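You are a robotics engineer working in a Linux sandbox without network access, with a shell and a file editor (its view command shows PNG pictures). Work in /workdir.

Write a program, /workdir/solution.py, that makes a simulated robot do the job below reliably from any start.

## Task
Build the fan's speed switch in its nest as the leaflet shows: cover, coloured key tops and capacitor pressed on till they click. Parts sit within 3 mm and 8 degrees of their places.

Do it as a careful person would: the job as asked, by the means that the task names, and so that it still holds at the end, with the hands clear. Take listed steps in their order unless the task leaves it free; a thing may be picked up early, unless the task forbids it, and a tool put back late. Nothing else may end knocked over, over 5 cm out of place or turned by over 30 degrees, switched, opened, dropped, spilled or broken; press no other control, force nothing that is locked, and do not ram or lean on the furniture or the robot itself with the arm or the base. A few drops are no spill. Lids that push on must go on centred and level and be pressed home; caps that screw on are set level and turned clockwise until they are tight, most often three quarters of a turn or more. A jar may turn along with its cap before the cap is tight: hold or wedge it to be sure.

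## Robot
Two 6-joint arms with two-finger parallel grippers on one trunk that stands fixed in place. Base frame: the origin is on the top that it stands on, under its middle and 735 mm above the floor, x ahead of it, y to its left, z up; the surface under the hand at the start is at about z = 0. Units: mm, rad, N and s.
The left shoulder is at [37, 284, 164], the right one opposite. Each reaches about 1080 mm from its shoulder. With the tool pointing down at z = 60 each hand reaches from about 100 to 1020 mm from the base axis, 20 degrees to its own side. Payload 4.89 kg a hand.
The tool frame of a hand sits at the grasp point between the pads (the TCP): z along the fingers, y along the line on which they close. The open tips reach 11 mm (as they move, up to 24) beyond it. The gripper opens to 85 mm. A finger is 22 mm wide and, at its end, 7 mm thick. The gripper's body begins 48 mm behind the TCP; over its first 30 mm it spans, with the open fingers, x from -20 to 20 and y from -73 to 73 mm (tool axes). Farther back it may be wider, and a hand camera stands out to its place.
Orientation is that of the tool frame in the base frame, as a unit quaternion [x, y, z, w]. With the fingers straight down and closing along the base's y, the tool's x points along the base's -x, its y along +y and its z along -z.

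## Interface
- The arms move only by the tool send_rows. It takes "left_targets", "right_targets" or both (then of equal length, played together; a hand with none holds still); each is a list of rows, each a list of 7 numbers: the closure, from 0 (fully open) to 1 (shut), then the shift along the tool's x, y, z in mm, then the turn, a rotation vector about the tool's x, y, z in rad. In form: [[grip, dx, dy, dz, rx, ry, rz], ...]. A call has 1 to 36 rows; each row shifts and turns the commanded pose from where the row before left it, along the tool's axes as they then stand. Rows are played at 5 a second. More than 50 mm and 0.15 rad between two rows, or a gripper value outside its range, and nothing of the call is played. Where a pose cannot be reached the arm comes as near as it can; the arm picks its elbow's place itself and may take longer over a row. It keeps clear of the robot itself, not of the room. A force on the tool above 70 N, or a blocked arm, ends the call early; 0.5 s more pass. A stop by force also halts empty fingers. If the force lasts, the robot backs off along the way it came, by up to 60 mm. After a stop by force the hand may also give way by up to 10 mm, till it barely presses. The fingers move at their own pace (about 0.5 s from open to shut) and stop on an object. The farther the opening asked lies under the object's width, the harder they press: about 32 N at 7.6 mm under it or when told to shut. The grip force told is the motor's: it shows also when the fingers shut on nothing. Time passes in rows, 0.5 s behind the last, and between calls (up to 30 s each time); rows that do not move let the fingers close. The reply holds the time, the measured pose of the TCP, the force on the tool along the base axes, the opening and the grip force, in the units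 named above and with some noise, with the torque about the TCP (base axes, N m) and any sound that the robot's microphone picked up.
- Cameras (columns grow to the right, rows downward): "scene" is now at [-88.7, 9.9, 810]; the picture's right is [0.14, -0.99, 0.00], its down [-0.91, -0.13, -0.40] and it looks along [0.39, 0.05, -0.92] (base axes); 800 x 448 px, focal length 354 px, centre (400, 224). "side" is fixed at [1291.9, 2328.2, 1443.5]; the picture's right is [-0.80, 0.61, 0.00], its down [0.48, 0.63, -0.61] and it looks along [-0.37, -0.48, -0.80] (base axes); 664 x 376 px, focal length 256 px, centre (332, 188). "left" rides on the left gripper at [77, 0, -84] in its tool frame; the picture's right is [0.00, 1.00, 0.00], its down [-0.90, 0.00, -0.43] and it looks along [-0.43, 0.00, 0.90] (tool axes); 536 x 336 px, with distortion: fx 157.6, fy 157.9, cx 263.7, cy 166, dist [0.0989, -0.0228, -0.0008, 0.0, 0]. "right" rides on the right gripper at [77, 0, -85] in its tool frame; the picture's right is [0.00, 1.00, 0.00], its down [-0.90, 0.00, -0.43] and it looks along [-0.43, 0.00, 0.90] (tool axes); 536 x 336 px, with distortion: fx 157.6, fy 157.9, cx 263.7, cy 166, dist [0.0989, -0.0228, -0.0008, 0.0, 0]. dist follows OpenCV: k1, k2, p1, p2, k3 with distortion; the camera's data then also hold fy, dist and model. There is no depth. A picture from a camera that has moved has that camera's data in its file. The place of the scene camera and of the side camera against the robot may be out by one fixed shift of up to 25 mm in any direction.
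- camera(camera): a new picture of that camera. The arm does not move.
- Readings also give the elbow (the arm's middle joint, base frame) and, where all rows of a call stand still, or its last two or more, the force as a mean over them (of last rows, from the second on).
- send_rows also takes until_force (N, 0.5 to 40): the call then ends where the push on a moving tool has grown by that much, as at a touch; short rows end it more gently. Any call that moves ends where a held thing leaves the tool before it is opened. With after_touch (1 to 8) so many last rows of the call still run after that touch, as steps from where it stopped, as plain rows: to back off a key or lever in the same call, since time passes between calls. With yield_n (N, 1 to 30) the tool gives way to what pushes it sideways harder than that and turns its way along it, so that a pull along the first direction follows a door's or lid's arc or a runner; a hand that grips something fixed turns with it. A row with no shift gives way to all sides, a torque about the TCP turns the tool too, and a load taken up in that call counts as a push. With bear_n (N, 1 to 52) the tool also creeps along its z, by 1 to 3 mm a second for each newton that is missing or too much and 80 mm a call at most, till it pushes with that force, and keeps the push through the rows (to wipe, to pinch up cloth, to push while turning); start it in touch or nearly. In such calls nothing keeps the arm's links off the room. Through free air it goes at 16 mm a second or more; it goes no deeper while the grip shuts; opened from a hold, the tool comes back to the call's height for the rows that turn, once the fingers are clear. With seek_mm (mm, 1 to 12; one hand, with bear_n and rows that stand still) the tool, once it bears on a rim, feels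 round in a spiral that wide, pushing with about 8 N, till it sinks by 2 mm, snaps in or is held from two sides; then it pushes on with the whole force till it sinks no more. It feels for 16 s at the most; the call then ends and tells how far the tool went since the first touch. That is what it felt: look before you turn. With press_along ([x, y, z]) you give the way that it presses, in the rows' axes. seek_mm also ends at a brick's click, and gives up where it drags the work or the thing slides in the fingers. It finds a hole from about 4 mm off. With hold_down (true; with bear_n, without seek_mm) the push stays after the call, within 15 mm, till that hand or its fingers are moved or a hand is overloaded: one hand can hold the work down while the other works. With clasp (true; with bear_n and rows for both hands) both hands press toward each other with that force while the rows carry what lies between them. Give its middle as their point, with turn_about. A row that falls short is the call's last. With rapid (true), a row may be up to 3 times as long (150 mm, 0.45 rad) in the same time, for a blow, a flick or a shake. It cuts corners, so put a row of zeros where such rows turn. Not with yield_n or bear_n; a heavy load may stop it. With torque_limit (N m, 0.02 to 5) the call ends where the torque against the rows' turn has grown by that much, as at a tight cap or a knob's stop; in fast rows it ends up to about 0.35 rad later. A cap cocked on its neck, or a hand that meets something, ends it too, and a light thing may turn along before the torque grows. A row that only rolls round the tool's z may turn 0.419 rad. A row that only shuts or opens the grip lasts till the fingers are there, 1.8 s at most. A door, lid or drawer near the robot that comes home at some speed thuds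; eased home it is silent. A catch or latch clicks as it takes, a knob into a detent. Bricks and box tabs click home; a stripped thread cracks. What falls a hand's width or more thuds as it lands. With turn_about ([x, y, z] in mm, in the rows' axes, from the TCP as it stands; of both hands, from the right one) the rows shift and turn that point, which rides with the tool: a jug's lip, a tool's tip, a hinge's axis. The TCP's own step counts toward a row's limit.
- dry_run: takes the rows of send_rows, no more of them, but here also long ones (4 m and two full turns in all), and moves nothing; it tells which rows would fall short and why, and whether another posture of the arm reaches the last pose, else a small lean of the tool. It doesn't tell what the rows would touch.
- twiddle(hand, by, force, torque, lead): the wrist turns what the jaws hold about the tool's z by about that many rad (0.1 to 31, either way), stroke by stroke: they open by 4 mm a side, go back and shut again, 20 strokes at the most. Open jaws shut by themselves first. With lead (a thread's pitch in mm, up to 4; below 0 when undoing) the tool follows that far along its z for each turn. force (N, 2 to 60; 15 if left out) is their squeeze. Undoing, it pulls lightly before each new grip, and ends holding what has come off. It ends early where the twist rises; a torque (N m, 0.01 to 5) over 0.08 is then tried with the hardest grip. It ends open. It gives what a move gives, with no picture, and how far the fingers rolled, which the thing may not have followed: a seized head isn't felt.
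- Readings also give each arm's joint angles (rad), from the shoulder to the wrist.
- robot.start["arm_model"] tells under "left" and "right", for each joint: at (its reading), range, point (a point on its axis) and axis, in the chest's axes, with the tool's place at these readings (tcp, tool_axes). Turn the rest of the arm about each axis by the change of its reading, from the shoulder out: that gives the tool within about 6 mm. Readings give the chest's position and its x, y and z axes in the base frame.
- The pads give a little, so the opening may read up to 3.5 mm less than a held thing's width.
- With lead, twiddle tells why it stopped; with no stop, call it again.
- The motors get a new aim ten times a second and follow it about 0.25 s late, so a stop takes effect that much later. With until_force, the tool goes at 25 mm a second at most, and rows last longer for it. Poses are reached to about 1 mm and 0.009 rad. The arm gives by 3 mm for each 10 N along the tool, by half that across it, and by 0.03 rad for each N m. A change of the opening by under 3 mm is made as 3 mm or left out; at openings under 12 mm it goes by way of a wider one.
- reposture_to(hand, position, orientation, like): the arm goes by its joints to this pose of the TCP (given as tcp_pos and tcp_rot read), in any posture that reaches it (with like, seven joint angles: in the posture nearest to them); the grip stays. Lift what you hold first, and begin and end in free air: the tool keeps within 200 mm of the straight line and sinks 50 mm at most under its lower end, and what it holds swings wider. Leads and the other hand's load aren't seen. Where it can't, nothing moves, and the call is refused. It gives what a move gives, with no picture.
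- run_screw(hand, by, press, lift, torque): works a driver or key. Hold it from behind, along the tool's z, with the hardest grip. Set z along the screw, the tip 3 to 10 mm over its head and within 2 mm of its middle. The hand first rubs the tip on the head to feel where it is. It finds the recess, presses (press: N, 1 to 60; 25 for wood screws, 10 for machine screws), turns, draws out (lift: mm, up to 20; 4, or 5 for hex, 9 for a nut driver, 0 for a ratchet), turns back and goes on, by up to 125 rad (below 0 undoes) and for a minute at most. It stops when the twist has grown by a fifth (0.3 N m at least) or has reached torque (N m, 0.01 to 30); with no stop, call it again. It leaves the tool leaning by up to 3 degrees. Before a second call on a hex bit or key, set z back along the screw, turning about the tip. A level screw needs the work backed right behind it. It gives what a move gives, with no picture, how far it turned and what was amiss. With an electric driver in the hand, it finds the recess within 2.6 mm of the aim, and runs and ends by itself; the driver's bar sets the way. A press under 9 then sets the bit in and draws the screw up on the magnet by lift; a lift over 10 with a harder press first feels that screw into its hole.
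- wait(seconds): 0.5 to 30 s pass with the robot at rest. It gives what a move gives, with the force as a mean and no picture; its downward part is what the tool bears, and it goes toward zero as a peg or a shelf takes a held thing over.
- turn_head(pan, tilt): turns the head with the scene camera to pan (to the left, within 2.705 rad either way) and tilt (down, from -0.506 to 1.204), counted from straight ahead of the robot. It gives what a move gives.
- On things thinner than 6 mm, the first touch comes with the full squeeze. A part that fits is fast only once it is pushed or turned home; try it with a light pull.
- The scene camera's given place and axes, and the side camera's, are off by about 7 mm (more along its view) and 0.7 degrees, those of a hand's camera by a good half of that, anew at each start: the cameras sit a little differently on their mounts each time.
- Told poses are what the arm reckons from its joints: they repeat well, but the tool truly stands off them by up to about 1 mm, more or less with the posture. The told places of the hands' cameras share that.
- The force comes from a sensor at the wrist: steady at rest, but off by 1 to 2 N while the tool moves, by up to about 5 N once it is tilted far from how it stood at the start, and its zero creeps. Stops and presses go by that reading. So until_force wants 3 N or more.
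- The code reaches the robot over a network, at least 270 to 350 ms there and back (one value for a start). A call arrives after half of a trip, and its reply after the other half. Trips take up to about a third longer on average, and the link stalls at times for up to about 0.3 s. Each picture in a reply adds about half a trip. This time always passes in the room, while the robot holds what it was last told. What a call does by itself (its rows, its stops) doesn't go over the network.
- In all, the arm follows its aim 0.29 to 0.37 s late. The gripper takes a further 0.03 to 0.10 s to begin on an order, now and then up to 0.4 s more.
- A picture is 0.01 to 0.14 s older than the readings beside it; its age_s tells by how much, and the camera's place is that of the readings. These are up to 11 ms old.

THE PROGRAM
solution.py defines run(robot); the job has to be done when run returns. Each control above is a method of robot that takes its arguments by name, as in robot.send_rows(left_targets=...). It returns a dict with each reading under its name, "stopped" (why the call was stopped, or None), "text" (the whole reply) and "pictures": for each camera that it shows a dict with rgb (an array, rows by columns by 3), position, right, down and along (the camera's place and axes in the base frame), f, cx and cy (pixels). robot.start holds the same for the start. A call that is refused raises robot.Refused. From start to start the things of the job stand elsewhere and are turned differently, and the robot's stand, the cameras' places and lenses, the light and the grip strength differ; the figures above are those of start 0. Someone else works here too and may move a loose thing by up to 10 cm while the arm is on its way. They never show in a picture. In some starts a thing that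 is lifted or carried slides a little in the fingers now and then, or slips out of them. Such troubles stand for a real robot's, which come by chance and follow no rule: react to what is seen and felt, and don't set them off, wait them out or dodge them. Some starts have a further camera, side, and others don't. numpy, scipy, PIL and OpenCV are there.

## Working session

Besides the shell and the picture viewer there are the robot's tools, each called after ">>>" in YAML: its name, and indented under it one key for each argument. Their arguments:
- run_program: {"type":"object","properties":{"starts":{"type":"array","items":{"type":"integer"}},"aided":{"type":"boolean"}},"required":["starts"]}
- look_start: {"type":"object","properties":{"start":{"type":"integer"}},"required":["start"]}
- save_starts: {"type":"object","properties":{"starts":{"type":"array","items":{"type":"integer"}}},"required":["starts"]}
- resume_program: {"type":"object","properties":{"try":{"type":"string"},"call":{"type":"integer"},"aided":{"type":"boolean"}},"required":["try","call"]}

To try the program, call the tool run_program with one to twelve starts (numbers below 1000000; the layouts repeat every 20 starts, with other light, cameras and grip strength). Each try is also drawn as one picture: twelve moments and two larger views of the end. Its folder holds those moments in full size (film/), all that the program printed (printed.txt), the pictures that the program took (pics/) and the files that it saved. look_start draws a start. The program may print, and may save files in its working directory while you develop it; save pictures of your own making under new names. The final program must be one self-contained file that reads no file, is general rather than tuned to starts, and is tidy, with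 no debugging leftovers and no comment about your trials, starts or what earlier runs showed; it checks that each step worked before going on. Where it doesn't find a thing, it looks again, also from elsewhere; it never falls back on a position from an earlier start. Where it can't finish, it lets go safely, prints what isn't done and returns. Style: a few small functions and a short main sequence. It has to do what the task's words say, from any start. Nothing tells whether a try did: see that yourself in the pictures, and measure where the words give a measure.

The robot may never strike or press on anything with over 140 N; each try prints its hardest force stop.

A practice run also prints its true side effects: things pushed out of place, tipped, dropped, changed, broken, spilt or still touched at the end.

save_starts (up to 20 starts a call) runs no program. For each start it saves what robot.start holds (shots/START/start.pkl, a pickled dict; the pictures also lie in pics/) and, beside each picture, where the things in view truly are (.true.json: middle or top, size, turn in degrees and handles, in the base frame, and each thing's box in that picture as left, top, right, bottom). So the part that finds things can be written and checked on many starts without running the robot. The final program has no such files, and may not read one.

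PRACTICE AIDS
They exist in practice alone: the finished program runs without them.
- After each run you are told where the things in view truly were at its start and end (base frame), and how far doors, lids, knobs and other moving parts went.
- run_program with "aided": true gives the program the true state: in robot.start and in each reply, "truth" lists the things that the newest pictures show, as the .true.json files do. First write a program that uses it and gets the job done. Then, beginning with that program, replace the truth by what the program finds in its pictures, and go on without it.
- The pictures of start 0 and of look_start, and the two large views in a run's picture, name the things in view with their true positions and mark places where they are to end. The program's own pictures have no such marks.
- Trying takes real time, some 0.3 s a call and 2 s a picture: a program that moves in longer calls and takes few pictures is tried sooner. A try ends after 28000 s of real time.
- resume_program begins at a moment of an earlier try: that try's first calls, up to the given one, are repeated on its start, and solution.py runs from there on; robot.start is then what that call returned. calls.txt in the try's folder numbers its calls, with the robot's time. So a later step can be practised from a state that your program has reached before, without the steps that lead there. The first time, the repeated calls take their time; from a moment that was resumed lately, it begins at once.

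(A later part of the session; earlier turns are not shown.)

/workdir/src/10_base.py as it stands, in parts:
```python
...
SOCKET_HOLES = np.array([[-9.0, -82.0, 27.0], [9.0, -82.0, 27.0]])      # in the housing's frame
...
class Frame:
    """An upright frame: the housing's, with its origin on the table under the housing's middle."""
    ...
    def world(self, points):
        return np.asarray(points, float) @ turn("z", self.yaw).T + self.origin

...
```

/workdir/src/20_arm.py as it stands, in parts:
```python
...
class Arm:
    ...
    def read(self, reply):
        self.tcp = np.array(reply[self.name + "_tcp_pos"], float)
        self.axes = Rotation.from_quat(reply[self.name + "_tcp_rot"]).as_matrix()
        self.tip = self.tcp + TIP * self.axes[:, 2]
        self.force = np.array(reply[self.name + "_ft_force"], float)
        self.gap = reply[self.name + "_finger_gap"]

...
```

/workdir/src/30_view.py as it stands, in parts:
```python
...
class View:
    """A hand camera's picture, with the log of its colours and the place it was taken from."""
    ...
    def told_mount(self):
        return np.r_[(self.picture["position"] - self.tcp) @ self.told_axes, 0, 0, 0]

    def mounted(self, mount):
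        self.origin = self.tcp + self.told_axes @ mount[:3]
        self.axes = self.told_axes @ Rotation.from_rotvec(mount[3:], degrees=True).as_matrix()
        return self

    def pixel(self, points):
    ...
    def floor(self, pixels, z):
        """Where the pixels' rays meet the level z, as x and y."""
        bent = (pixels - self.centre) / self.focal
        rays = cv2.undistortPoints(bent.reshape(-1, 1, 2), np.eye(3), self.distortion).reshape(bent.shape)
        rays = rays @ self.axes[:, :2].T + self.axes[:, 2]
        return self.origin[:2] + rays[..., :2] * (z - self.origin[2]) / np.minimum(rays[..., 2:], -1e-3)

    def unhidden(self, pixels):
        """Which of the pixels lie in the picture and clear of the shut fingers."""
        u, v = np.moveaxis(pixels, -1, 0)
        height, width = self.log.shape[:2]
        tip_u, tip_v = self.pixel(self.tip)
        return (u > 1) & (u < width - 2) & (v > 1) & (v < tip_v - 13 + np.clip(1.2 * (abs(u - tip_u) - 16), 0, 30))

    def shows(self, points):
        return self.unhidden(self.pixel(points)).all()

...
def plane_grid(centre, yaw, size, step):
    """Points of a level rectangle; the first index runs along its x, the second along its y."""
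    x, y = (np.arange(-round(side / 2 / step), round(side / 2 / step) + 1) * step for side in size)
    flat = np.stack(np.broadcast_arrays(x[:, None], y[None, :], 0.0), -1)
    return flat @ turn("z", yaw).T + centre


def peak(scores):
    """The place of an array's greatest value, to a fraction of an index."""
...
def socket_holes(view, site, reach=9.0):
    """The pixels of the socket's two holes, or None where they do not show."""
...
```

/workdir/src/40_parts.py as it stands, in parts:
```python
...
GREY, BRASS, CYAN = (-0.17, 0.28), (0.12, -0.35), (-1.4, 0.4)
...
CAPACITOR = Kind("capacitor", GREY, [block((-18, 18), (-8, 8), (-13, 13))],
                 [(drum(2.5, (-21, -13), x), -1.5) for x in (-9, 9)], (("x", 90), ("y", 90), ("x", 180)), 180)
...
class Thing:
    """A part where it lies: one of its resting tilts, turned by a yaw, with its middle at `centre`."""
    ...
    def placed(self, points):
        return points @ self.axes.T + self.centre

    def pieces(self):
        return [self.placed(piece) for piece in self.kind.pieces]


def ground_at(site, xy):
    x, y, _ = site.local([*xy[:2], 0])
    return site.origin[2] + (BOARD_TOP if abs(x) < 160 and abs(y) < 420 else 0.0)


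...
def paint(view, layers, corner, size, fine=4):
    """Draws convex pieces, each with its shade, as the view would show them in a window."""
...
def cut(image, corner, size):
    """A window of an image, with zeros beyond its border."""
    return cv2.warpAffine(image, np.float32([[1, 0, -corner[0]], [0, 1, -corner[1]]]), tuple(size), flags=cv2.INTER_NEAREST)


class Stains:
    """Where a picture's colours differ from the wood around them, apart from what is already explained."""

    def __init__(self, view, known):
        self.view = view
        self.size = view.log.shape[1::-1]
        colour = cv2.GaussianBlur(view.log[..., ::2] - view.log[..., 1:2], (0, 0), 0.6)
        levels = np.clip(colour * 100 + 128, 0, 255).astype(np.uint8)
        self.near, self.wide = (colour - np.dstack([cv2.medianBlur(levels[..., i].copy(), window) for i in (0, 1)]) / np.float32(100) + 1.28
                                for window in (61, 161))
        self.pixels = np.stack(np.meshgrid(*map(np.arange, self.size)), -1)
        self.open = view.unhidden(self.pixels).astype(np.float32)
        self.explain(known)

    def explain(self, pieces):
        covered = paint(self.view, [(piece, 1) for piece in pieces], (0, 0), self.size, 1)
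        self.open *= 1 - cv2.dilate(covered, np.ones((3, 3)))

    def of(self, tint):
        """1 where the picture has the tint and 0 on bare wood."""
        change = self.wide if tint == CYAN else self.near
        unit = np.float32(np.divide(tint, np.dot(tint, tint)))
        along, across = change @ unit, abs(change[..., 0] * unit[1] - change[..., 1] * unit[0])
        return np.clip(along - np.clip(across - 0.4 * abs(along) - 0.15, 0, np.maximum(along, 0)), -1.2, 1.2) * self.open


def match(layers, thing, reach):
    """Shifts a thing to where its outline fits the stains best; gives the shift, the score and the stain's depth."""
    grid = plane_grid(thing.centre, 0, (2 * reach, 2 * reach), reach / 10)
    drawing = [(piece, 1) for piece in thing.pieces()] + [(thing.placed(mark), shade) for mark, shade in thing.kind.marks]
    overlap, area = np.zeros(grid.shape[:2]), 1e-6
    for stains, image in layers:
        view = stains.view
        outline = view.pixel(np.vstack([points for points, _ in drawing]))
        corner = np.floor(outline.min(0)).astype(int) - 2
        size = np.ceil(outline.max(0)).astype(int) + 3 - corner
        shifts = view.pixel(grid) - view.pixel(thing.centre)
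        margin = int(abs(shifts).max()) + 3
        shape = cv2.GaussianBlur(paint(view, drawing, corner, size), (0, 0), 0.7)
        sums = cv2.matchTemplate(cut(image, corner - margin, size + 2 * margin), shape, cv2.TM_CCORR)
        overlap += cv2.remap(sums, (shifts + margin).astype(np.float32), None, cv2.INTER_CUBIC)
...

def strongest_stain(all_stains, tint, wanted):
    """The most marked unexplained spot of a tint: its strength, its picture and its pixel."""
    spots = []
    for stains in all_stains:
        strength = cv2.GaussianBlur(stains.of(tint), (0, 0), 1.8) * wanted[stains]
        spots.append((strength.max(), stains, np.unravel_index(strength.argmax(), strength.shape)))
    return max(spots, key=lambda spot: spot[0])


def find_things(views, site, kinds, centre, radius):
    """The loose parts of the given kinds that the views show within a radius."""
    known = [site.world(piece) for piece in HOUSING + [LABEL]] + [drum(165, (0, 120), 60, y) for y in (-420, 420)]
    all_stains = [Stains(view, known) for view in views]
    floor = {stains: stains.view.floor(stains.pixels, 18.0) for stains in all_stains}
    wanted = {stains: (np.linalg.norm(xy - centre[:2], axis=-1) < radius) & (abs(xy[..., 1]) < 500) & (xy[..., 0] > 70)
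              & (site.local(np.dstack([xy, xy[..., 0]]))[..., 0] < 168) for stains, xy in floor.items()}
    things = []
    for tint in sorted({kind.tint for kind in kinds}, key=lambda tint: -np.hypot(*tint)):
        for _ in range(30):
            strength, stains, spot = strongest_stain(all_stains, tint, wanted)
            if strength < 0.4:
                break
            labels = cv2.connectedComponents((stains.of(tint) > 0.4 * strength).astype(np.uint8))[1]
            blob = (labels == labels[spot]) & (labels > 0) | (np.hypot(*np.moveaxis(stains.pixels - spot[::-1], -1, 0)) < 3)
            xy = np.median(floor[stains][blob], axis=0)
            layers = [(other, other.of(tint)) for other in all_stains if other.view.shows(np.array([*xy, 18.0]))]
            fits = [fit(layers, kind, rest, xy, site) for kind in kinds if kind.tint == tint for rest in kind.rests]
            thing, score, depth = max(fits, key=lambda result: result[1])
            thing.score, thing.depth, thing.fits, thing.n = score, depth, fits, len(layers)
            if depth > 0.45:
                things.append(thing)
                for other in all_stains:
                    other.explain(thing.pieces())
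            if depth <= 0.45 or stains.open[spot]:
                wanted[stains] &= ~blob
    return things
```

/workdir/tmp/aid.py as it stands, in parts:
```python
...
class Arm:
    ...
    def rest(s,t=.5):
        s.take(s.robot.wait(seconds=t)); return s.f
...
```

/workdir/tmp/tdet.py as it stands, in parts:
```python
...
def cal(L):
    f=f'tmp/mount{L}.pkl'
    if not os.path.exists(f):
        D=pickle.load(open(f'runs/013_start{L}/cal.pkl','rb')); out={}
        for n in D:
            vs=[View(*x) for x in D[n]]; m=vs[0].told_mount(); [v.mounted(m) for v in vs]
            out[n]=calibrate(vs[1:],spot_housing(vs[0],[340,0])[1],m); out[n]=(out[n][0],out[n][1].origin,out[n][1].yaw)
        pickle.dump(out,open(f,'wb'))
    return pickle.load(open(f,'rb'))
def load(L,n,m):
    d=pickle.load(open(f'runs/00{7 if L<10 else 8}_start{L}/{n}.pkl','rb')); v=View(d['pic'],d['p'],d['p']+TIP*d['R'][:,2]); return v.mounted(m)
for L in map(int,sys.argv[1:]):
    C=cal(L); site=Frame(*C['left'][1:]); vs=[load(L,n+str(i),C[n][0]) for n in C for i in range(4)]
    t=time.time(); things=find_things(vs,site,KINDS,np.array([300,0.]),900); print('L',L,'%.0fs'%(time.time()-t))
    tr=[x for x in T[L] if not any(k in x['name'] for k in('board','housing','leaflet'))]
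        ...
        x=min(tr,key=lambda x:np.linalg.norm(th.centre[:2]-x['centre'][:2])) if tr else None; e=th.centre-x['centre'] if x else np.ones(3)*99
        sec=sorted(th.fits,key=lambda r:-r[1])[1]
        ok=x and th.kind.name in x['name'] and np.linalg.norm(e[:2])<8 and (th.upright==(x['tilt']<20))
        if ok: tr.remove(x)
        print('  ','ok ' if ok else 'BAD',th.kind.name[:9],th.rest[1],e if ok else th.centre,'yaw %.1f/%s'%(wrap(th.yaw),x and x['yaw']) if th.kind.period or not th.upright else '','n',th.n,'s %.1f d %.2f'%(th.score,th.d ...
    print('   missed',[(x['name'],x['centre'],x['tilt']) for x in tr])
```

```bash
cd /workdir; python3 - <<'EOF'
s=open('/workdir/src/40_parts.py').read()
a=s.index('class Stains:'); b=s.index('def strongest_stain')
s=s[:a]+'''class Stains:
    """Where a picture's colours differ from the wood around them, apart from what is already explained."""

    def __init__(self, view, known):
        self.view = view
        self.size = view.log.shape[1::-1]
        red, green, blue = cv2.split(cv2.GaussianBlur(view.log, (0, 0), 0.6))
        self.near, self.wide = (np.dstack([relief(red - green, window), relief(blue - green, window)]) for window in (61, 161))
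        self.dark = (-relief((green - 4.4) / 2, 61) * 2 - 0.45) / 0.6
        self.pixels = np.stack(np.meshgrid(*map(np.arange, self.size)), -1)
        self.open = view.unhidden(self.pixels).astype(np.float32)
        self.explain(known)

    def explain(self, pieces):
        covered = paint(self.view, [(piece, 1) for piece in pieces], (0, 0), self.size, 1)
        self.open *= 1 - cv2.dilate(covered, np.ones((3, 3)))

    def of(self, tint, black=False):
        """1 where the picture has the tint and 0 on bare wood."""
        change = self.wide if tint == CYAN else self.near
        unit = np.float32(np.divide(tint, np.dot(tint, tint)))
        along, across = change @ unit, abs(change[..., 0] * unit[1] - change[..., 1] * unit[0])
        stain = along - np.clip(across - 0.4 * abs(along) - 0.15, 0, np.maximum(along, 0))
        if black:
            stain = np.minimum(np.where(along > -0.1, np.maximum(stain, self.dark), stain), 0.8)
        return np.clip(stain, -1.2, 1.2) * self.open


def relief(image, window):
    """How far an image of values near zero stands above its median in a window."""
    levels = np.clip(image * 100 + 128.5, 0, 255).astype(np.uint8)
    return image - (cv2.medianBlur(levels, window) - np.float32(128)) / 100


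def sketch(view, thing):
    """A thing as a view would show it among the stains, and the corner and size of its window."""
    facing = (view.origin - thing.centre) @ thing.axes[:, 2] > 0
    drawing = [(piece, 1) for piece in thing.pieces()]
    marks = [(thing.placed(mark), shade) for mark, shade in thing.kind.marks]
    drawing = drawing + marks if facing else marks + drawing
    outline = view.pixel(np.vstack([points for points, _ in drawing]))
    corner = np.floor(outline.min(0)).astype(int) - 4
    size = np.ceil(outline.max(0)).astype(int) + 5 - corner
    return cv2.GaussianBlur(paint(view, drawing, corner, size), (0, 0), 0.8), corner, size


def match(layers, thing, reach):
    """The shift that lays a thing best on the stains, and the score there."""
    grid = plane_grid(thing.centre, 0, (2 * reach, 2 * reach), reach / 10)
    overlap, area = np.zeros(grid.shape[:2]), 1e-6
    for stains, image in layers:
        shape, corner, size = sketch(stains.view, thing)
        shifts = stains.view.pixel(grid) - stains.view.pixel(thing.centre)
        margin = int(abs(shifts).max()) + 3
        sums = cv2.matchTemplate(cut(image, corner - margin, size + 2 * margin), shape, cv2.TM_CCORR)
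        overlap += cv2.remap(sums, (shifts + margin).astype(np.float32), None, cv2.INTER_CUBIC)
        area += np.sum(shape ** 2 * (0.3 + 0.7 * cut(stains.open, corner, size)))
    return (peak(overlap) - 10) * reach / 10, overlap.max() / np.sqrt(area)


def likeness(layers, thing):
    """How well a thing accounts for the stains in and around its outline (up to 1), and how deep they are."""
    sums = []
    for stains, image in layers:
        shape, corner, size = sketch(stains.view, thing)
        around = cv2.dilate(np.float32(abs(shape) > 0.3), cv2.getStructuringElement(cv2.MORPH_ELLIPSE, (9, 9)))
        seen, shape = cut(image, corner, size) * around, shape * (0.3 + 0.7 * cut(stains.open, corner, size))
        sums.append([np.sum(seen * shape), np.linalg.norm(seen) * np.linalg.norm(shape), np.sum(shape ** 2)])
    overlap, most, area = np.sum(sums, 0) + 1e-6
    return overlap / most, overlap / area


def fit(layers, kind, rest, xy, site):
    """The best pose near xy for a kind of part in one of its rests."""
    radius = np.linalg.norm(np.vstack(kind.pieces), axis=1).max()
    period = kind.period if rest[1] == 0 else 360
    step = np.degrees(7 / radius)
    yaws = np.linspace(0, period, int(period / step) + 1, endpoint=False)
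    for reach in (8 + 0.4 * radius, 5, 2, 1):
        results = [match(layers, Thing(kind, rest, yaw, xy, ground_at(site, xy)), reach) for yaw in yaws]
        scores = np.array([score for _, score in results])
        xy, yaw = xy + results[scores.argmax()][0], np.interp(peak(scores)[0], range(len(yaws)), yaws)
        step /= 3
        yaws = yaw + step * np.arange(-2, 3) if period else yaws
    thing = Thing(kind, rest, yaw, xy, ground_at(site, xy))
    thing.likeness, thing.depth = likeness(layers, thing)
    return thing


'''+s[b:]
a=s.index("            layers = [(other, other.of(tint))"); b=s.index("    return things\n",a)
s=s[:a]+'''            showing = [other for other in all_stains if other.view.shows(np.array([*xy, 18.0]))] or [stains]
            fits = []
            for kind in (kind for kind in kinds if kind.tint == tint):
                layers = [(other, other.of(tint, kind is CAPACITOR)) for other in showing]
                fits += [fit(layers, kind, rest, xy, site) for rest in kind.rests]
            thing = max(fits, key=lambda thing: thing.likeness - 0.015 * thing.kind.rests.index(thing.rest) ** 0.3)
            thing.fits, thing.n = fits, len(layers)
            if thing.likeness > 0.75 and thing.depth > 0.3:
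                things.append(thing)
                for other in all_stains:
                    other.explain(thing.pieces())
            else:
                REJ.append(thing)
            if stains.open[spot]:
                wanted[stains] &= ~blob
'''+s[b:]
s=s.replace("strength < 0.4:","strength < 0.3:")
open('/workdir/src/40_parts.py','w').write(s)
s=open('/workdir/tmp/tdet.py').read()
s=s.replace("key=lambda r:-r[1])[1]","key=lambda r:-r.likeness*(r is not th))[0]").replace("'s %.1f d %.2f'%(th.score,th.depth),'|',sec[0].kind.name[:7],sec[0].rest[1],'%.2f'%(sec[1]/th.score))","'l %.3f d %.2f'%(th.likeness,th.depth),'|',sec.kind.name[:7],sec.rest[1],'%.3f'%sec.likeness)")
s=s.replace("    t=time.time();","    REJ=[]; t=time.time();").replace("        print('  ','ok '","        if not ok or th.likeness-sec.likeness<.02 or np.abs(e[:2]).max()>1.6 or th.likeness<.85: print('  ','ok '")
s+="    print('   rej',[(t.kind.name[:5],*t.centre[:2].astype(int).tolist(),round(float(t.likeness),2),round(float(t.depth),2)) for t in REJ])\n"
open('/workdir/tmp/tdet.py','w').write(s)
EOF
(python3 tmp/tdet.py 16 15 6 > /tmp/o1 2>&1 &  OMP_NUM_THREADS=1 python3 tmp/tdet.py 0 3 10 > /tmp/o2 2>&1; wait); cat /tmp/o1 /tmp/o2
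```

```text
L 16 47s
   ok  capacitor 90 [-5.6 -1.7  0.1] yaw -54.6/35.0 n 4 l 0.804 d 0.58 | capacit 180 0.809
   ok  plunger 0 [0.3 1.6 0.1]  n 2 l 0.974 d 0.81 | spring 0 0.907
   BAD white key 90 [459.3  88.7  21.6] yaw -31.9/102.0 n 3 l 0.937 d 0.85 | white k 0 0.920
   missed [('white key top', [460.0, 86.0, 19.0], 0)]
   rej [('cover', 347, -346, 0.3, 0.03), ('cover', 357, -317, 0.27, 0.03), ('yello', 374, 198, 0.64, 0.18), ('yello', 374, 198, 0.64, 0.18), ('yello', 373, 233, 0.53, 0.1), ('yello', 328, 257, 0.19, 0.03), ('yello', 374, 205, 0.59, 0.15), ('yello', 341, 237, 0.21, 0.03), ('yello', 374, 198, 0.64, 0.18), ('conta', 412, 367, 0.42, 0.1), ('conta', 274, 248, 0.35, 0.08), ('conta', 350, 217, 0.28, 0.12), ('conta', 531, -204, 0.67, 0.24), ('conta', 354, 215, 0.28, 0.12), ('conta', 354, 214, 0.28, 0.12), ('conta', 408, 168, 0.33, 0.05), ('conta', 267, 195, 0.32, 0.03), ('conta', 407, 167, 0.33, 0.05), ('conta', 412, 367, 0.42, 0.1), ('conta', 354, 215, 0.28, 0.12), ('conta', 527, -241, 0.7, 0.25), ('conta', 308, 328, 0.83, 0.07), ('conta', 354, 215, 0.28, 0.12), ('conta', 412, 368, 0.42, 0.1), ('conta', 309, 331, 0.86, 0.07), ('conta', 322, 274, 0.18, 0.06), ('conta', 274, 248, 0.35, 0.08), ('conta', 274, 248, 0.35, 0.08), ('conta', 274, 248, 0.35, 0.08), ('conta', 274, 248, 0.35, 0.08), ('conta', 274, 248, 0.35, 0.08), ('conta', 274, 248, 0.35, 0.08), ('conta', 274, 248, 0.35, 0.08), ('conta', 274, 248, 0.35, 0.08), ('conta', 274, 248, 0.35, 0.08), ('conta', 274, 248, 0.35, 0.08), ('conta', 274, 248, 0.35, 0.08), ('conta', 274, 248, 0.35, 0.08), ('sprin', 214, 105, 0.62, 0.27), ('sprin', 214, 106, 0.6, 0.26), ('sprin', 214, 105, 0.61, 0.27), ('sprin', 214, 105, 0.61, 0.27), ('sprin', 214, 105, 0.61, 0.27), ('sprin', 214, 105, 0.61, 0.27), ('sprin', 214, 105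, 0.61, 0.27), ('sprin', 214, 105, 0.61, 0.27), ('sprin', 214, 105, 0.61, 0.27), ('sprin', 214, 105, 0.61, 0.27), ('sprin', 214, 105, 0.61, 0.27), ('sprin', 214, 105, 0.61, 0.27), ('sprin', 214, 105, 0.61, 0.27), ('sprin', 214, 105, 0.61, 0.27), ('sprin', 214, 105, 0.61, 0.27), ('sprin', 214, 105, 0.61, 0.27), ('sprin', 214, 105, 0.61, 0.27), ('sprin', 214, 105, 0.61, 0.27), ('sprin', 214, 105, 0.61, 0.27)]
L 15 37s
   ok  contact s 0 [-0.2 -1.2  0.9] yaw -0.5/-90.0 n 3 l 0.764 d 0.81 | contact 90 0.653
   ok  white key 0 [0.  0.1 0.4]  n 2 l 0.979 d 0.91 | white k 90 0.964
   BAD white key 0 [373.7 387.4   7.4]  n 2 l 0.822 d 0.65 | white k 90 0.818
   ok  spring 0 [-0.8  0.2  0.9]  n 2 l 0.861 d 0.56 | white k 90 0.872
   ok  latch bar 0 [0.6 1.5 0.9] yaw 0.1/-90.0 n 3 l 0.844 d 0.73 | spring 90 0.720
   missed [('run capacitor', [381.0, 377.0, 17.0], 91)]
   rej [('cover', 391, -279, 0.34, 0.04), ('cover', 391, -279, 0.34, 0.04), ('yello', 374, 97, 0.62, 0.17), ('yello', 394, 380, 0.42, 0.12), ('yello', 373, 177, 0.59, 0.17), ('yello', 375, 167, 0.57, 0.17), ('yello', 374, 97, 0.62, 0.17), ('yello', 376, 158, 0.53, 0.15), ('yello', 374, 178, 0.6, 0.18), ('yello', 276, 148, 0.31, 0.03), ('yello', 374, 97, 0.62, 0.17), ('yello', 268, 96, 0.3, 0.03), ('yello', 374, 97, 0.62, 0.17), ('yello', 374, 178, 0.6, 0.18), ('yello', 276, 196, 0.33, 0.03), ('yello', 373, 97, 0.62, 0.17), ('yello', 375, 156, 0.47, 0.13), ('yello', 394, 380, 0.42, 0.12), ('yello', 373, 178, 0.59, 0.18), ('yello', 374, 97, 0.62, 0.17), ('yello', 421, 70, 0.32, 0.03), ('conta', 405, 64, 0.36, 0.06), ('conta', 399, 359, 0.26, 0.13), ('conta', 413, 269, 0.4, 0.08), ('conta', 398, 370, 0.27, 0.14), ('conta', 80, -50, 0.59, 0.11), ('conta', 273, 145, 0.39, 0.15), ('conta', 273, 191, 0.37, 0.12), ('conta',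 517, 9, 0.65, 0.23), ('conta', 517, -207, 0.52, 0.22), ('conta', 369, 140, 0.47, 0.16), ('conta', 516, -8, 0.6, 0.18), ('conta', 369, 139, 0.48, 0.16), ('conta', 517, -208, 0.52, 0.22), ('conta', 405, 64, 0.36, 0.06), ('conta', 198, -270, 0.41, 0.26), ('conta', 273, 145, 0.39, 0.15), ('conta', 273, 190, 0.37, 0.12), ('conta', 398, 360, 0.26, 0.13), ('conta', 405, 63, 0.36, 0.06), ('conta', 272, 128, 0.33, 0.12), ('conta', 399, 358, 0.26, 0.13), ('conta', 272, 136, 0.41, 0.18), ('conta', 405, 64, 0.36, 0.06), ('conta', 198, -269, 0.42, 0.26), ('conta', 370, 150, 0.45, 0.15), ('conta', 517, -207, 0.52, 0.22), ('conta', 369, 125, 0.43, 0.14), ('conta', 413, 269, 0.4, 0.08), ('conta', 517, -207, 0.52, 0.22), ('sprin', 363, 375, 0.7, 0.26), ('sprin', 537, 148, 0.74, 0.37), ('sprin', 213, 8, 0.45, 0.13), ('sprin', 363, 375, 0.7, 0.26), ('sprin', 363, 375, 0.7, 0.26), ('sprin', 363, 375, 0.7, 0.26), ('sprin', 363, 375, 0.7, 0.26), ('sprin', 363, 375, 0.7, 0.26), ('sprin', 363, 375, 0.7, 0.26), ('sprin', 363, 375, 0.7, 0.26), ('sprin', 363, 375, 0.7, 0.26), ('sprin', 363, 375, 0.7, 0.26), ('sprin', 363, 375, 0.7, 0.26), ('sprin', 363, 375, 0.7, 0.26), ('sprin', 363, 375, 0.7, 0.26), ('sprin', 363, 375, 0.7, 0.26), ('sprin', 363, 375, 0.7, 0.26), ('sprin', 363, 375, 0.7, 0.26), ('sprin', 363, 375, 0.7, 0.26)]
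L 6 54s
   ok  cover 0 [0.2 2.  0.7] yaw -159.9/110.0 n 2 l 0.960 d 1.02 | cover 180 0.919
   ok  yellow ke 0 [ 0.2  1.1 -0.1]  n 1 l 0.982 d 0.88 | yellow  90 0.978
   ok  green key 0 [-3.1  5.7 -0.1]  n 2 l 0.911 d 0.79 | green k 90 0.841
   ok  plunger 0 [-0.4  2.5  0.4]  n 2 l 0.953 d 1.05 | white k 90 0.881
   ok  plunger 0 [-0.2  1.8  0.4]  n 3 l 0.915 d 0.86 | spring 0 0.865
   ok  plunger 0 [-0.   3.1  0.4]  n 2 l 0.951 d 0.89 | white k 0 0.904
   ok  plunger 0 [-1.1  3.1  0.4]  n 2 l 0.950 d 0.86 | white k 0 0.891
   ok  white key 0 [ 0.7  2.5 -0.1]  n 4 l 0.919 d 0.71 | white k 90 0.925
   ok  capacitor 90 [-3.4  2.2  0.4] yaw -121.5/-27.0 n 2 l 0.912 d 0.67 | capacit 180 0.882
   ok  latch bar 0 [-0.5  4.4  0.4] yaw 0.2/-90.0 n 3 l 0.855 d 0.89 | spring 90 0.714
   missed []
   rej [('cover', 264, -401, 0.4, 0.05), ('cover', 297, -474, 0.41, 0.05), ('cover', 263, -400, 0.4, 0.05), ('yello', 324, 108, 0.58, 0.24), ('yello', 323, 138, 0.6, 0.23), ('yello', 323, 138, 0.6, 0.23), ('yello', 323, 138, 0.6, 0.23), ('yello', 324, 101, 0.62, 0.24), ('yello', 324, 173, 0.58, 0.22), ('yello', 324, 101, 0.62, 0.24), ('yello', 227, 154, 0.3, 0.03), ('yello', 323, 138, 0.6, 0.23), ('yello', 323, 138, 0.6, 0.23), ('yello', 323, 138, 0.6, 0.23), ('yello', 370, 77, 0.2, 0.02), ('yello', 324, 101, 0.62, 0.24), ('yello', 219, 95, 0.21, 0.02), ('yello', 324, 174, 0.58, 0.22), ('yello', 324, 174, 0.58, 0.22), ('yello', 324, 174, 0.58, 0.22), ('yello', 324, 174, 0.58, 0.22), ('yello', 324, 174, 0.58, 0.22), ('yello', 324, 174, 0.58, 0.22), ('yello', 324, 174, 0.58, 0.22), ('yello', 324, 174, 0.58, 0.22), ('yello', 324, 174, 0.58, 0.22), ('yello', 324, 174, 0.58, 0.22), ('yello', 324, 174, 0.58, 0.22), ('yello', 324, 174, 0.58, 0.22), ('yello', 324, 174, 0.58, 0.22), ('yello', 324,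 174, 0.58, 0.22), ('yello', 324, 174, 0.58, 0.22), ('red k', 366, -286, 0.54, 0.11), ('green', 301, -436, 0.61, 0.22), ('green', 294, -437, 0.65, 0.3), ('green', 294, -437, 0.65, 0.3), ('green', 294, -437, 0.65, 0.3), ('green', 294, -437, 0.65, 0.3), ('green', 294, -437, 0.65, 0.3), ('green', 294, -437, 0.65, 0.3), ('green', 294, -437, 0.65, 0.3), ('green', 294, -437, 0.65, 0.3), ('green', 294, -437, 0.65, 0.3), ('green', 294, -437, 0.65, 0.3), ('green', 294, -437, 0.65, 0.3), ('green', 294, -437, 0.65, 0.3), ('green', 294, -437, 0.65, 0.3), ('green', 294, -437, 0.65, 0.3), ('green', 294, -437, 0.65, 0.3), ('green', 294, -437, 0.65, 0.3), ('green', 294, -437, 0.65, 0.3), ('green', 294, -437, 0.65, 0.3), ('green', 294, -437, 0.65, 0.3), ('green', 294, -437, 0.65, 0.3), ('green', 294, -437, 0.65, 0.3), ('green', 294, -437, 0.65, 0.3), ('green', 294, -437, 0.65, 0.3), ('green', 294, -437, 0.65, 0.3), ('green', 294, -437, 0.65, 0.3), ('green', 294, -437, 0.65, 0.3), ('green', 294, -437, 0.65, 0.3), ('green', 294, -437, 0.65, 0.3), ('conta', 224, 199, 0.38, 0.18), ('conta', 316, 263, 0.38, 0.1), ('conta', 373, 55, 0.32, 0.13), ('conta', 411, 232, 0.2, 0.08), ('conta', 325, 132, 0.47, 0.14), ('conta', 467, -178, 0.58, 0.17), ('conta', 224, 149, 0.37, 0.21), ('conta', 146, -355, 0.67, 0.31), ('conta', 326, 128, 0.44, 0.13), ('conta', 224, 198, 0.4, 0.19), ('conta', 365, 62, 0.32, 0.05), ('conta', 158, -167, 0.55, 0.11), ('conta', 373, 54, 0.31, 0.13), ('conta', 224, 138, 0.31, 0.17), ('conta', 95, -48, 0.57, 0.1), ('conta', 317, 263, 0.38, 0.1), ('conta', 224, 150, 0.38, 0.21), ('conta', 177, 472, 0.74, 0.18), ('conta', 467, -178, 0.57, 0.17), ('conta', 382, 277, 0.35, 0.08), ('conta', 439, 235, 0.75, 0.05), ('conta', 146, -355, 0.67, 0.32), ('conta', 373, 50, 0.34, 0.13), ('conta',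 224, 199, 0.38, 0.18), ('conta', 317, 188, 0.44, 0.07), ('conta', 285, 79, 0.31, 0.06), ('conta', 472, 86, 0.59, 0.15), ('conta', 317, 210, 0.45, 0.06), ('conta', 224, 136, 0.3, 0.17), ('sprin', 166, 5, 0.57, 0.23), ('sprin', 167, 6, 0.53, 0.2), ('plung', 165, 5, 0.57, 0.23), ('plung', 90, -8, 0.59, 0.12), ('white', 164, 4, 0.56, 0.21), ('sprin', 95, -83, 0.79, 0.16), ('sprin', 144, 331, 0.6, 0.17), ('sprin', 166, 5, 0.57, 0.23), ('sprin', 166, 5, 0.57, 0.23), ('sprin', 166, 5, 0.57, 0.23), ('sprin', 166, 5, 0.57, 0.23), ('sprin', 166, 5, 0.57, 0.23), ('sprin', 166, 5, 0.57, 0.23), ('sprin', 166, 5, 0.57, 0.23), ('sprin', 166, 5, 0.57, 0.23), ('sprin', 166, 5, 0.57, 0.23), ('sprin', 166, 5, 0.57, 0.23), ('sprin', 166, 5, 0.57, 0.23), ('sprin', 166, 5, 0.57, 0.23)]
L 0 46s
   ok  yellow ke 0 [-0.2  1.6 -0.2]  n 2 l 0.935 d 0.78 | yellow  90 0.880
   ok  red key t 0 [ 0.2  1.9 -0.2]  n 4 l 0.959 d 0.74 | red key 90 0.932
   ok  green key 0 [ 0.2  1.8 -0.2]  n 3 l 0.973 d 0.82 | green k 90 0.936
   ok  white key 0 [-0.3  1.4 -0.2]  n 3 l 0.939 d 0.87 | white k 90 0.929
   ok  capacitor 90 [-4.6 -0.2  0.3] yaw -81.8/9.0 n 2 l 0.847 d 0.67 | white k 90 0.827
   ok  plunger 0 [-0.1  2.1  0.3]  n 2 l 0.966 d 0.87 | white k 90 0.896
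   ok  plunger 0 [-0.1  1.9  0.3]  n 2 l 0.977 d 0.84 | white k 90 0.921
   ok  latch bar 0 [-0.7  1.7  0.3] yaw -0.1/-90.0 n 3 l 0.759 d 0.69 | spring 90 0.650
   ok  spring 0 [0.5 2.4 0.3]  n 2 l 0.913 d 0.44 | plunger 0 0.828
   missed []
   rej [('cover', 502, -178, 0.5, 0.16), ('cover', 502, -178, 0.5, 0.16), ('cover', 503, -176, 0.51, 0.17), ('yello', 325, 216, 0.57, 0.27), ('yello', 324, 148, 0.65, 0.28), ('yello', 324, 164, 0.56, 0.21), ('yello', 325, 216, 0.56, 0.27), ('yello', 324, 148, 0.65, 0.28), ('yello', 324, 229, 0.61, 0.28), ('yello', 325, 218, 0.58, 0.28), ('yello', 344, 311, 0.57, 0.13), ('yello', 228, 295, 0.31, 0.05), ('yello', 226, 199, 0.36, 0.06), ('yello', 223, 148, 0.36, 0.06), ('yello', 227, 246, 0.38, 0.06), ('yello', 325, 163, 0.55, 0.21), ('yello', 408, 306, 0.36, 0.1), ('yello', 324, 228, 0.61, 0.28), ('yello', 325, 148, 0.65, 0.28), ('yello', 325, 148, 0.66, 0.28), ('yello', 325, 218, 0.58, 0.28), ('yello', 324, 148, 0.65, 0.28), ('yello', 343, 312, 0.56, 0.13), ('yello', 324, 162, 0.57, 0.23), ('yello', 408, 306, 0.35, 0.1), ('yello', 325, 224, 0.59, 0.3), ('yello', 324, 155, 0.57, 0.24), ('yello', 324, 149, 0.65, 0.28), ('yello', 324, 151, 0.63, 0.26), ('conta', 316, 312, 0.48, 0.24), ('conta', 352, 121, 0.39, 0.18), ('conta', 316, 313, 0.48, 0.24), ('conta', 345, 122, 0.39, 0.19), ('conta', 322, 318, 0.41, 0.21), ('conta', 224, 169, 0.35, 0.24), ('conta', 224, 199, 0.43, 0.32), ('conta', 353, 248, 0.31, 0.05), ('conta', 316, 312, 0.48, 0.24), ('conta', 386, 192, 0.33, 0.19), ('conta', 316, 313, 0.48, 0.24), ('conta', 468, 119, 0.6, 0.21), ('conta', 311, 270, 0.43, 0.05), ('conta', 316, 313, 0.48, 0.24), ('conta', 374, 343, 0.38, 0.14), ('conta', 371, 290, 0.31, 0.17), ('conta', 224, 199, 0.43, 0.32), ('conta', 371, 290, 0.32, 0.17), ('conta',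 139, 382, 0.51, 0.15), ('conta', 373, 105, 0.39, 0.15), ('conta', 316, 313, 0.48, 0.24), ('conta', 316, 313, 0.48, 0.24), ('conta', 318, 316, 0.47, 0.23), ('conta', 224, 199, 0.41, 0.31), ('conta', 316, 313, 0.48, 0.24), ('conta', 146, -346, 0.69, 0.25), ('conta', 321, 317, 0.43, 0.22), ('conta', 316, 312, 0.48, 0.24), ('conta', 224, 198, 0.41, 0.31), ('white', 163, 53, 0.49, 0.17), ('sprin', 159, 55, 0.49, 0.19), ('latch', 300, -349, 0.72, 0.28), ('plung', 82, -10, 0.6, 0.12), ('latch', 304, -350, 0.66, 0.26), ('latch', 304, -350, 0.66, 0.26), ('latch', 304, -350, 0.66, 0.26), ('latch', 304, -350, 0.66, 0.26), ('latch', 304, -350, 0.66, 0.26), ('latch', 304, -350, 0.66, 0.26), ('latch', 304, -350, 0.66, 0.26), ('latch', 304, -350, 0.66, 0.26), ('latch', 304, -350, 0.66, 0.26), ('latch', 304, -350, 0.66, 0.26), ('latch', 304, -350, 0.66, 0.26), ('latch', 304, -350, 0.66, 0.26), ('latch', 304, -350, 0.66, 0.26), ('latch', 304, -350, 0.66, 0.26), ('latch', 304, -350, 0.66, 0.26)]
L 3 49s
   ok  yellow ke 0 [2.1 2.3 0.1]  n 2 l 0.926 d 0.94 | yellow  90 0.865
   ok  contact s 0 [ 0.6 -2.3  0.6] yaw -0.5/-90.0 n 3 l 0.885 d 0.95 | contact 90 0.739
   ok  plunger 0 [1.1 2.2 0.6]  n 3 l 0.962 d 0.92 | white k 0 0.921
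   ok  plunger 0 [0.6 2.4 0.6]  n 3 l 0.963 d 0.81 | white k 90 0.919
   ok  plunger 0 [1.1 2.7 0.6]  n 2 l 0.961 d 0.88 | spring 0 0.889
   ok  plunger 0 [0.4 1.7 0.6]  n 3 l 0.974 d 0.79 | spring 0 0.903
   ok  white key 0 [0.  2.2 0.1]  n 3 l 0.924 d 0.68 | white k 90 0.926
   BAD white key 0 [313.6 391.1  19.1]  n 1 l 0.870 d 0.91 | capacit 180 0.871
   BAD white key 0 [325.4 404.6  19.1]  n 1 l 0.869 d 0.66 | white k 90 0.875
   ok  latch bar 0 [0.3 0.2 0.6] yaw -0.1/-90.0 n 3 l 0.841 d 0.79 | spring 90 0.736
   missed [('run capacitor', [324.0, 392.0, 20.0], 90)]
   rej [('cover', 347, -257, 0.38, 0.05), ('cover', 342, -224, 0.38, 0.04), ('cover', 347, -258, 0.38, 0.05), ('yello', 325, 228, 0.59, 0.26), ('yello', 324, 151, 0.61, 0.23), ('yello', 324, 151, 0.61, 0.23), ('yello', 326, 208, 0.56, 0.24), ('yello', 335, 381, 0.42, 0.12), ('yello', 335, 381, 0.42, 0.12), ('yello', 335, 381, 0.42, 0.12), ('yello', 326, 214, 0.58, 0.26), ('yello', 324, 151, 0.61, 0.23), ('yello', 335, 381, 0.42, 0.12), ('yello', 326, 216, 0.59, 0.26), ('yello', 326, 207, 0.56, 0.23), ('yello', 335, 381, 0.42, 0.12), ('yello', 324, 151, 0.61, 0.23), ('yello', 357, 308, 0.51, 0.08), ('yello', 326, 215, 0.59, 0.26), ('yello', 324, 151, 0.61, 0.23), ('yello', 324, 151, 0.61, 0.23), ('yello', 326, 215, 0.59, 0.26), ('conta', 225, 199, 0.43, 0.22), ('conta', 251, 282, 0.37, 0.04), ('conta', 339, 395, 0.47, 0.2), ('conta', 224, 187, 0.37, 0.18), ('conta', 475, -9, 0.61, 0.19), ('conta', 356, 114, 0.36, 0.05), ('conta', 339, 395, 0.47, 0.2), ('conta', 385, 312, 0.47, 0.18), ('conta', 339, 395, 0.47, 0.2), ('conta', 225, 248, 0.37, 0.17), ('conta', 356, 115, 0.36, 0.05), ('conta', 339, 394, 0.47, 0.2), ('conta', 340, 395, 0.47, 0.2), ('conta', 99, 329, 0.57, 0.13), ('conta', 364, 312, 0.45, 0.16),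 ('conta', 385, 312, 0.47, 0.18), ('conta', 385, 312, 0.47, 0.18), ('conta', 339, 394, 0.47, 0.2), ('conta', 475, -11, 0.61, 0.19), ('conta', 364, 312, 0.45, 0.16), ('conta', 224, 189, 0.39, 0.19), ('conta', 385, 311, 0.47, 0.18), ('conta', 313, 268, 0.42, 0.04), ('conta', 364, 312, 0.45, 0.16), ('conta', 385, 313, 0.47, 0.18), ('conta', 337, 390, 0.4, 0.16), ('conta', 385, 312, 0.47, 0.18), ('conta', 340, 395, 0.47, 0.2), ('conta', 339, 394, 0.47, 0.2), ('white', 166, 57, 0.49, 0.17), ('sprin', 306, 388, 0.54, 0.19), ('capac', 391, -175, 0.67, 0.28), ('white', 166, 57, 0.49, 0.17), ('sprin', 308, 389, 0.49, 0.17), ('capac', 386, -277, 0.75, 0.3), ('sprin', 167, 56, 0.5, 0.19), ('sprin', 167, 56, 0.5, 0.19), ('sprin', 167, 56, 0.5, 0.19), ('sprin', 167, 56, 0.5, 0.19), ('sprin', 167, 56, 0.5, 0.19), ('sprin', 167, 56, 0.5, 0.19), ('sprin', 167, 56, 0.5, 0.19), ('sprin', 167, 56, 0.5, 0.19), ('sprin', 167, 56, 0.5, 0.19), ('sprin', 167, 56, 0.5, 0.19), ('sprin', 167, 56, 0.5, 0.19), ('sprin', 167, 56, 0.5, 0.19)]
L 10 39s
   BAD contact s 0 [375.1 226.5  18.7] yaw 0.1/-90.0 n 3 l 0.758 d 0.83 | contact 90 0.587
   ok  capacitor 90 [ 4.9 -1.  -0.3] yaw -115.0/151.0 n 2 l 0.827 d 0.61 | capacit 180 0.832
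   ok  latch bar 0 [ 1.   1.8 -0.3] yaw 0.1/-90.0 n 3 l 0.820 d 0.77 | spring 90 0.770
   missed [('contact strip', [375.0, 240.0, 19.0], 0)]
   rej [('cover', 404, -282, 0.32, 0.04), ('cover', 404, -283, 0.32, 0.04), ('yello', 373, 224, 0.5, 0.11), ('yello', 374, 209, 0.52, 0.16), ('yello', 373, 225, 0.5, 0.11), ('yello', 276, 343, 0.36, 0.07), ('yello', 405, 357, 0.54, 0.12), ('yello', 375, 195, 0.66, 0.2), ('yello', 277, 299, 0.31, 0.06), ('yello', 507, -156, 0.72, 0.16), ('conta', 515, -149, 0.74, 0.38), ('conta', 310, 364, 0.3, 0.06), ('conta', 273, 212, 0.27, 0.08), ('conta', 381, 323, 0.33, 0.21), ('conta', 273, 247, 0.27, 0.1), ('conta', 413, 367, 0.46, 0.17), ('conta', 360, 340, 0.3, 0.13), ('conta', 515, -149, 0.74, 0.38), ('conta', 518, 92, 0.63, 0.22), ('conta', 517, -116, 0.67, 0.38), ('conta', 381, 323, 0.34, 0.21), ('conta', 366, 342, 0.32, 0.15), ('conta', 434, 362, 0.47, 0.21), ('conta', 412, 359, 0.45, 0.19), ('conta', 390, 325, 0.33, 0.2), ('conta', 413, 367, 0.46, 0.17), ('conta', 412, 359, 0.45, 0.19), ('conta', 273, 213, 0.27, 0.08), ('conta', 412, 367, 0.46, 0.17), ('conta', 434, 360, 0.47, 0.21), ('conta', 272, 239, 0.28, 0.1), ('conta', 413, 367, 0.46, 0.17), ('conta', 406, 164, 0.35, 0.06), ('conta', 413, 367, 0.46, 0.17), ('conta', 406, 164, 0.35, 0.06), ('conta', 380, 318, 0.32, 0.2), ('conta', 412, 360, 0.45, 0.19), ('conta', 412, 360, 0.45, 0.19), ('conta', 413, 367, 0.46, 0.17), ('latch', 537, -52, 0.73, 0.45), ('capac', 455, -115, 0.6, 0.15), ('latch', 193, 148, 0.53, 0.26), ('sprin', 193, 178, 0.7, 0.24), ('sprin', 193, 347, 0.66, 0.26), ('latch', 537, -35, 0.68, 0.35), ('sprin', 192, 428, 0.75, 0.2), ('latch', 193, 136, 0.51, 0.24), ('sprin', 443, -236, 0.8, 0.27), ('capac', 456, -124, 0.57, 0.18), ('capac', 456, -124, 0.57, 0.18), ('capac',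 456, -124, 0.57, 0.18), ('capac', 456, -124, 0.57, 0.18), ('capac', 456, -124, 0.57, 0.18), ('capac', 456, -124, 0.57, 0.18), ('capac', 456, -124, 0.57, 0.18), ('capac', 456, -124, 0.57, 0.18), ('capac', 456, -124, 0.57, 0.18), ('capac', 456, -124, 0.57, 0.18)]
```

```bash
cd /workdir; cat > tmp/t2.py <<'EOF'
src=open('tmp/tdet.py').read(); exec(src[:src.index('for L in map')])
np.set_printoptions(precision=2)
for L in (0,3,6,10,15,16):
    C=cal(L)
    for n in C:
        site=Frame(*C[n][1:]); v=load(L,n+'3',C[n][0]); h=socket_holes(v,site)
        D=pickle.load(open(f'runs/013_start{L}/cal.pkl','rb')); w=View(*D[n][0]).mounted(C[n][0]); h2=socket_holes(w,site)
        print(L,n,None if h is None else (h-v.pixel(site.world(SOCKET_HOLES))).mean(0),'same run far view',None if h2 is None else (h2-w.pixel(site.world(SOCKET_HOLES))).mean(0),'told',v.told_mount()[:3],w.told_mount()[:3], v.picture['cx'],w.picture['cx'])
EOF
python3 tmp/t2.py
```

```text
0 left [0.55 0.24] same run far view [ 0.31 -0.79] told [   1.3   -32.6  -109.99] [   0.93  -32.17 -109.68] 263.7 263.7
0 right [ 0.62 -0.11] same run far view [ 0.81 -0.28] told [  -0.45  -32.85 -109.71] [  -0.1   -32.31 -109.78] 263.7 263.7
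3 left None same run far view [0.34 0.14] told [  -0.75  -32.3  -110.02] [  -0.82  -31.65 -110.06] 263.7 263.7
3 right [0.03 0.3 ] same run far view [ 0.8  -0.19] told [  -0.14  -32.9  -109.76] [  -0.37  -32.67 -109.8 ] 263.7 263.7
6 left [1.57 0.82] same run far view [0.11 0.08] told [  -0.77  -32.28 -109.64] [  -0.83  -32.08 -109.38] 263.7 263.7
6 right [ 0.55 -0.84] same run far view [ 1.55 -0.7 ] told [  -0.52  -33.11 -109.25] [  -0.93  -32.91 -109.87] 263.7 263.7
10 left [ 0.91 -0.03] same run far view [ 0.09 -0.86] told [   0.55  -32.99 -110.45] [   0.86  -32.71 -109.87] 263.7 263.7
10 right [0.09 0.12] same run far view [ 0.34 -0.27] told [   0.22  -32.92 -109.63] [  -0.36  -32.78 -109.12] 263.7 263.7
15 left [-0.27 -0.68] same run far view [-0.29 -0.83] told [   1.24  -33.14 -109.62] [   1.33  -32.92 -109.89] 263.7 263.7
15 right [-0.15  0.42] same run far view [-0.15 -0.18] told [   0.23  -33.18 -109.78] [   0.13  -32.81 -109.11] 263.7 263.7
16 left [-0.25 -0.42] same run far view [ 0.13 -1.1 ] told [   0.43  -32.13 -109.66] [   0.46  -31.6  -108.89] 263.7 263.7
16 right [ 0.94 -0.69] same run far view [ 0.71 -0.62] told [  -0.36  -33.22 -109.72] [  -0.48  -32.92 -109.31] 263.7 263.7
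```

```bash
cd /workdir; cat > tmp/t3.py <<'EOF'
src=open('tmp/tdet.py').read(); exec(src[:src.index('for L in map')])
np.set_printoptions(precision=2)
sets=[]
for L in (0,3,6,10,15,16):
    C=cal(L); D=pickle.load(open(f'runs/013_start{L}/cal.pkl','rb'))
    for n in C:
        site=Frame(*C[n][1:]); vs=[View(*x).mounted(C[n][0]) for x in D[n][:9]]
        seen=[(v,socket_holes(v,site)) for v in vs]; seen=[(v,h,v.focal.copy(),v.centre.copy(),v.distortion.copy()) for v,h in seen if h is not None]
        sets.append((L,n,C[n],seen))
        print(L,n,vs[0].focal,vs[0].centre,vs[0].distortion*10) if n=='left' else 0
def solve(mask):
    out=[]
    for L,n,c,seen in sets:
        def mis(g):
            e=g[10:]*mask; H=Frame(g[6:9],g[9]).world(SOCKET_HOLES); r=[]
            for v,h,f,cc,k in seen:
                v.focal=f*(1+e[0]/100); v.centre=cc+e[1:3]; v.distortion=k+[e[3]/100,0,0,0,0]
                r.append((v.mounted(g[:6]).pixel(H)-h).ravel())
            return np.concatenate(r+[g[10:]*.003])
        f=least_squares(mis,np.r_[c[0],c[1],c[2],0,0,0,0],loss='cauchy',f_scale=.3)
        out.append(np.r_[f.x[:6]-seen[0][0].told_mount(),f.x[10:],np.sqrt(np.mean(f.fun**2))])
        if len(seen)==9: R.append(f.fun[:-4].reshape(-1,2,2).mean(1))
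    return np.array(out)
for mask in ([0,0,0,0],[1,0,0,0],[0,1,1,0],[1,1,1,0]):
    R=[]; o=solve(np.array(mask)); print(mask,'\n mean',o.mean(0),'\n std ',o.std(0)); print(' res',np.mean(R,0).ravel())
EOF
python3 tmp/t3.py
```

```text
0 left [157.6 157.9] [263.7 166. ] [ 0.99 -0.23 -0.01  0.    0.  ]
3 left [157.6 157.9] [263.7 166. ] [ 0.99 -0.23 -0.01  0.    0.  ]
6 left [157.6 157.9] [263.7 166. ] [ 0.99 -0.23 -0.01  0.    0.  ]
10 left [157.6 157.9] [263.7 166. ] [ 0.99 -0.23 -0.01  0.    0.  ]
15 left [157.6 157.9] [263.7 166. ] [ 0.99 -0.23 -0.01  0.    0.  ]
16 left [157.6 157.9] [263.7 166. ] [ 0.99 -0.23 -0.01  0.    0.  ]
[0, 0, 0, 0] 
 mean [-0.44 -0.16 -0.9  -0.09  0.24  0.    0.    0.    0.    0.    0.14] 
 std  [2.2  1.65 4.36 0.27 0.18 0.4  0.   0.   0.   0.   0.05]
 res [-0.02  0.05  0.21 -0.07 -0.04  0.02 -0.01  0.01 -0.07  0.03  0.03 -0.03  0.08  0.07 -0.09 -0.02  0.01 -0.08]
[1, 0, 0, 0] 
 mean [-0.32 -0.06 -1.84 -0.06  0.2  -0.01  0.64  0.    0.    0.    0.14] 
 std  [2.18 1.7  4.97 0.28 0.23 0.41 1.11 0.   0.   0.   0.05]
 res [-0.04  0.03  0.21 -0.08 -0.05  0.01  0.02  0.   -0.06  0.03  0.03 -0.01  0.06  0.06 -0.1  -0.01 -0.   -0.05]
[0, 1, 1, 0] 
 mean [-0.65 -0.21 -0.54  0.27  0.41  0.02 -0.    0.27 -1.07  0.    0.14] 
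 std  [2.16 1.56 4.5  0.49 0.36 0.43 0.   1.02 1.14 0.   0.11]
 res [-0.17  0.02  0.03 -0.09 -0.04  0.01  0.02  0.01 -0.04  0.05  0.06 -0.02  0.06  0.03 -0.13 -0.02 -0.02 -0.01]
[1, 1, 1, 0] 
 mean [-0.72 -0.56  0.91  0.38  0.41  0.01 -0.89  0.18 -1.69  0.    0.12] 
 std  [2.15 1.74 6.03 0.61 0.38 0.42 1.77 1.01 1.91 0.   0.05]
 res [-0.01  0.03  0.03 -0.09 -0.04  0.02  0.03  0.01 -0.05  0.05  0.05 -0.05  0.06  0.04 -0.15 -0.05 -0.   -0.01]
```

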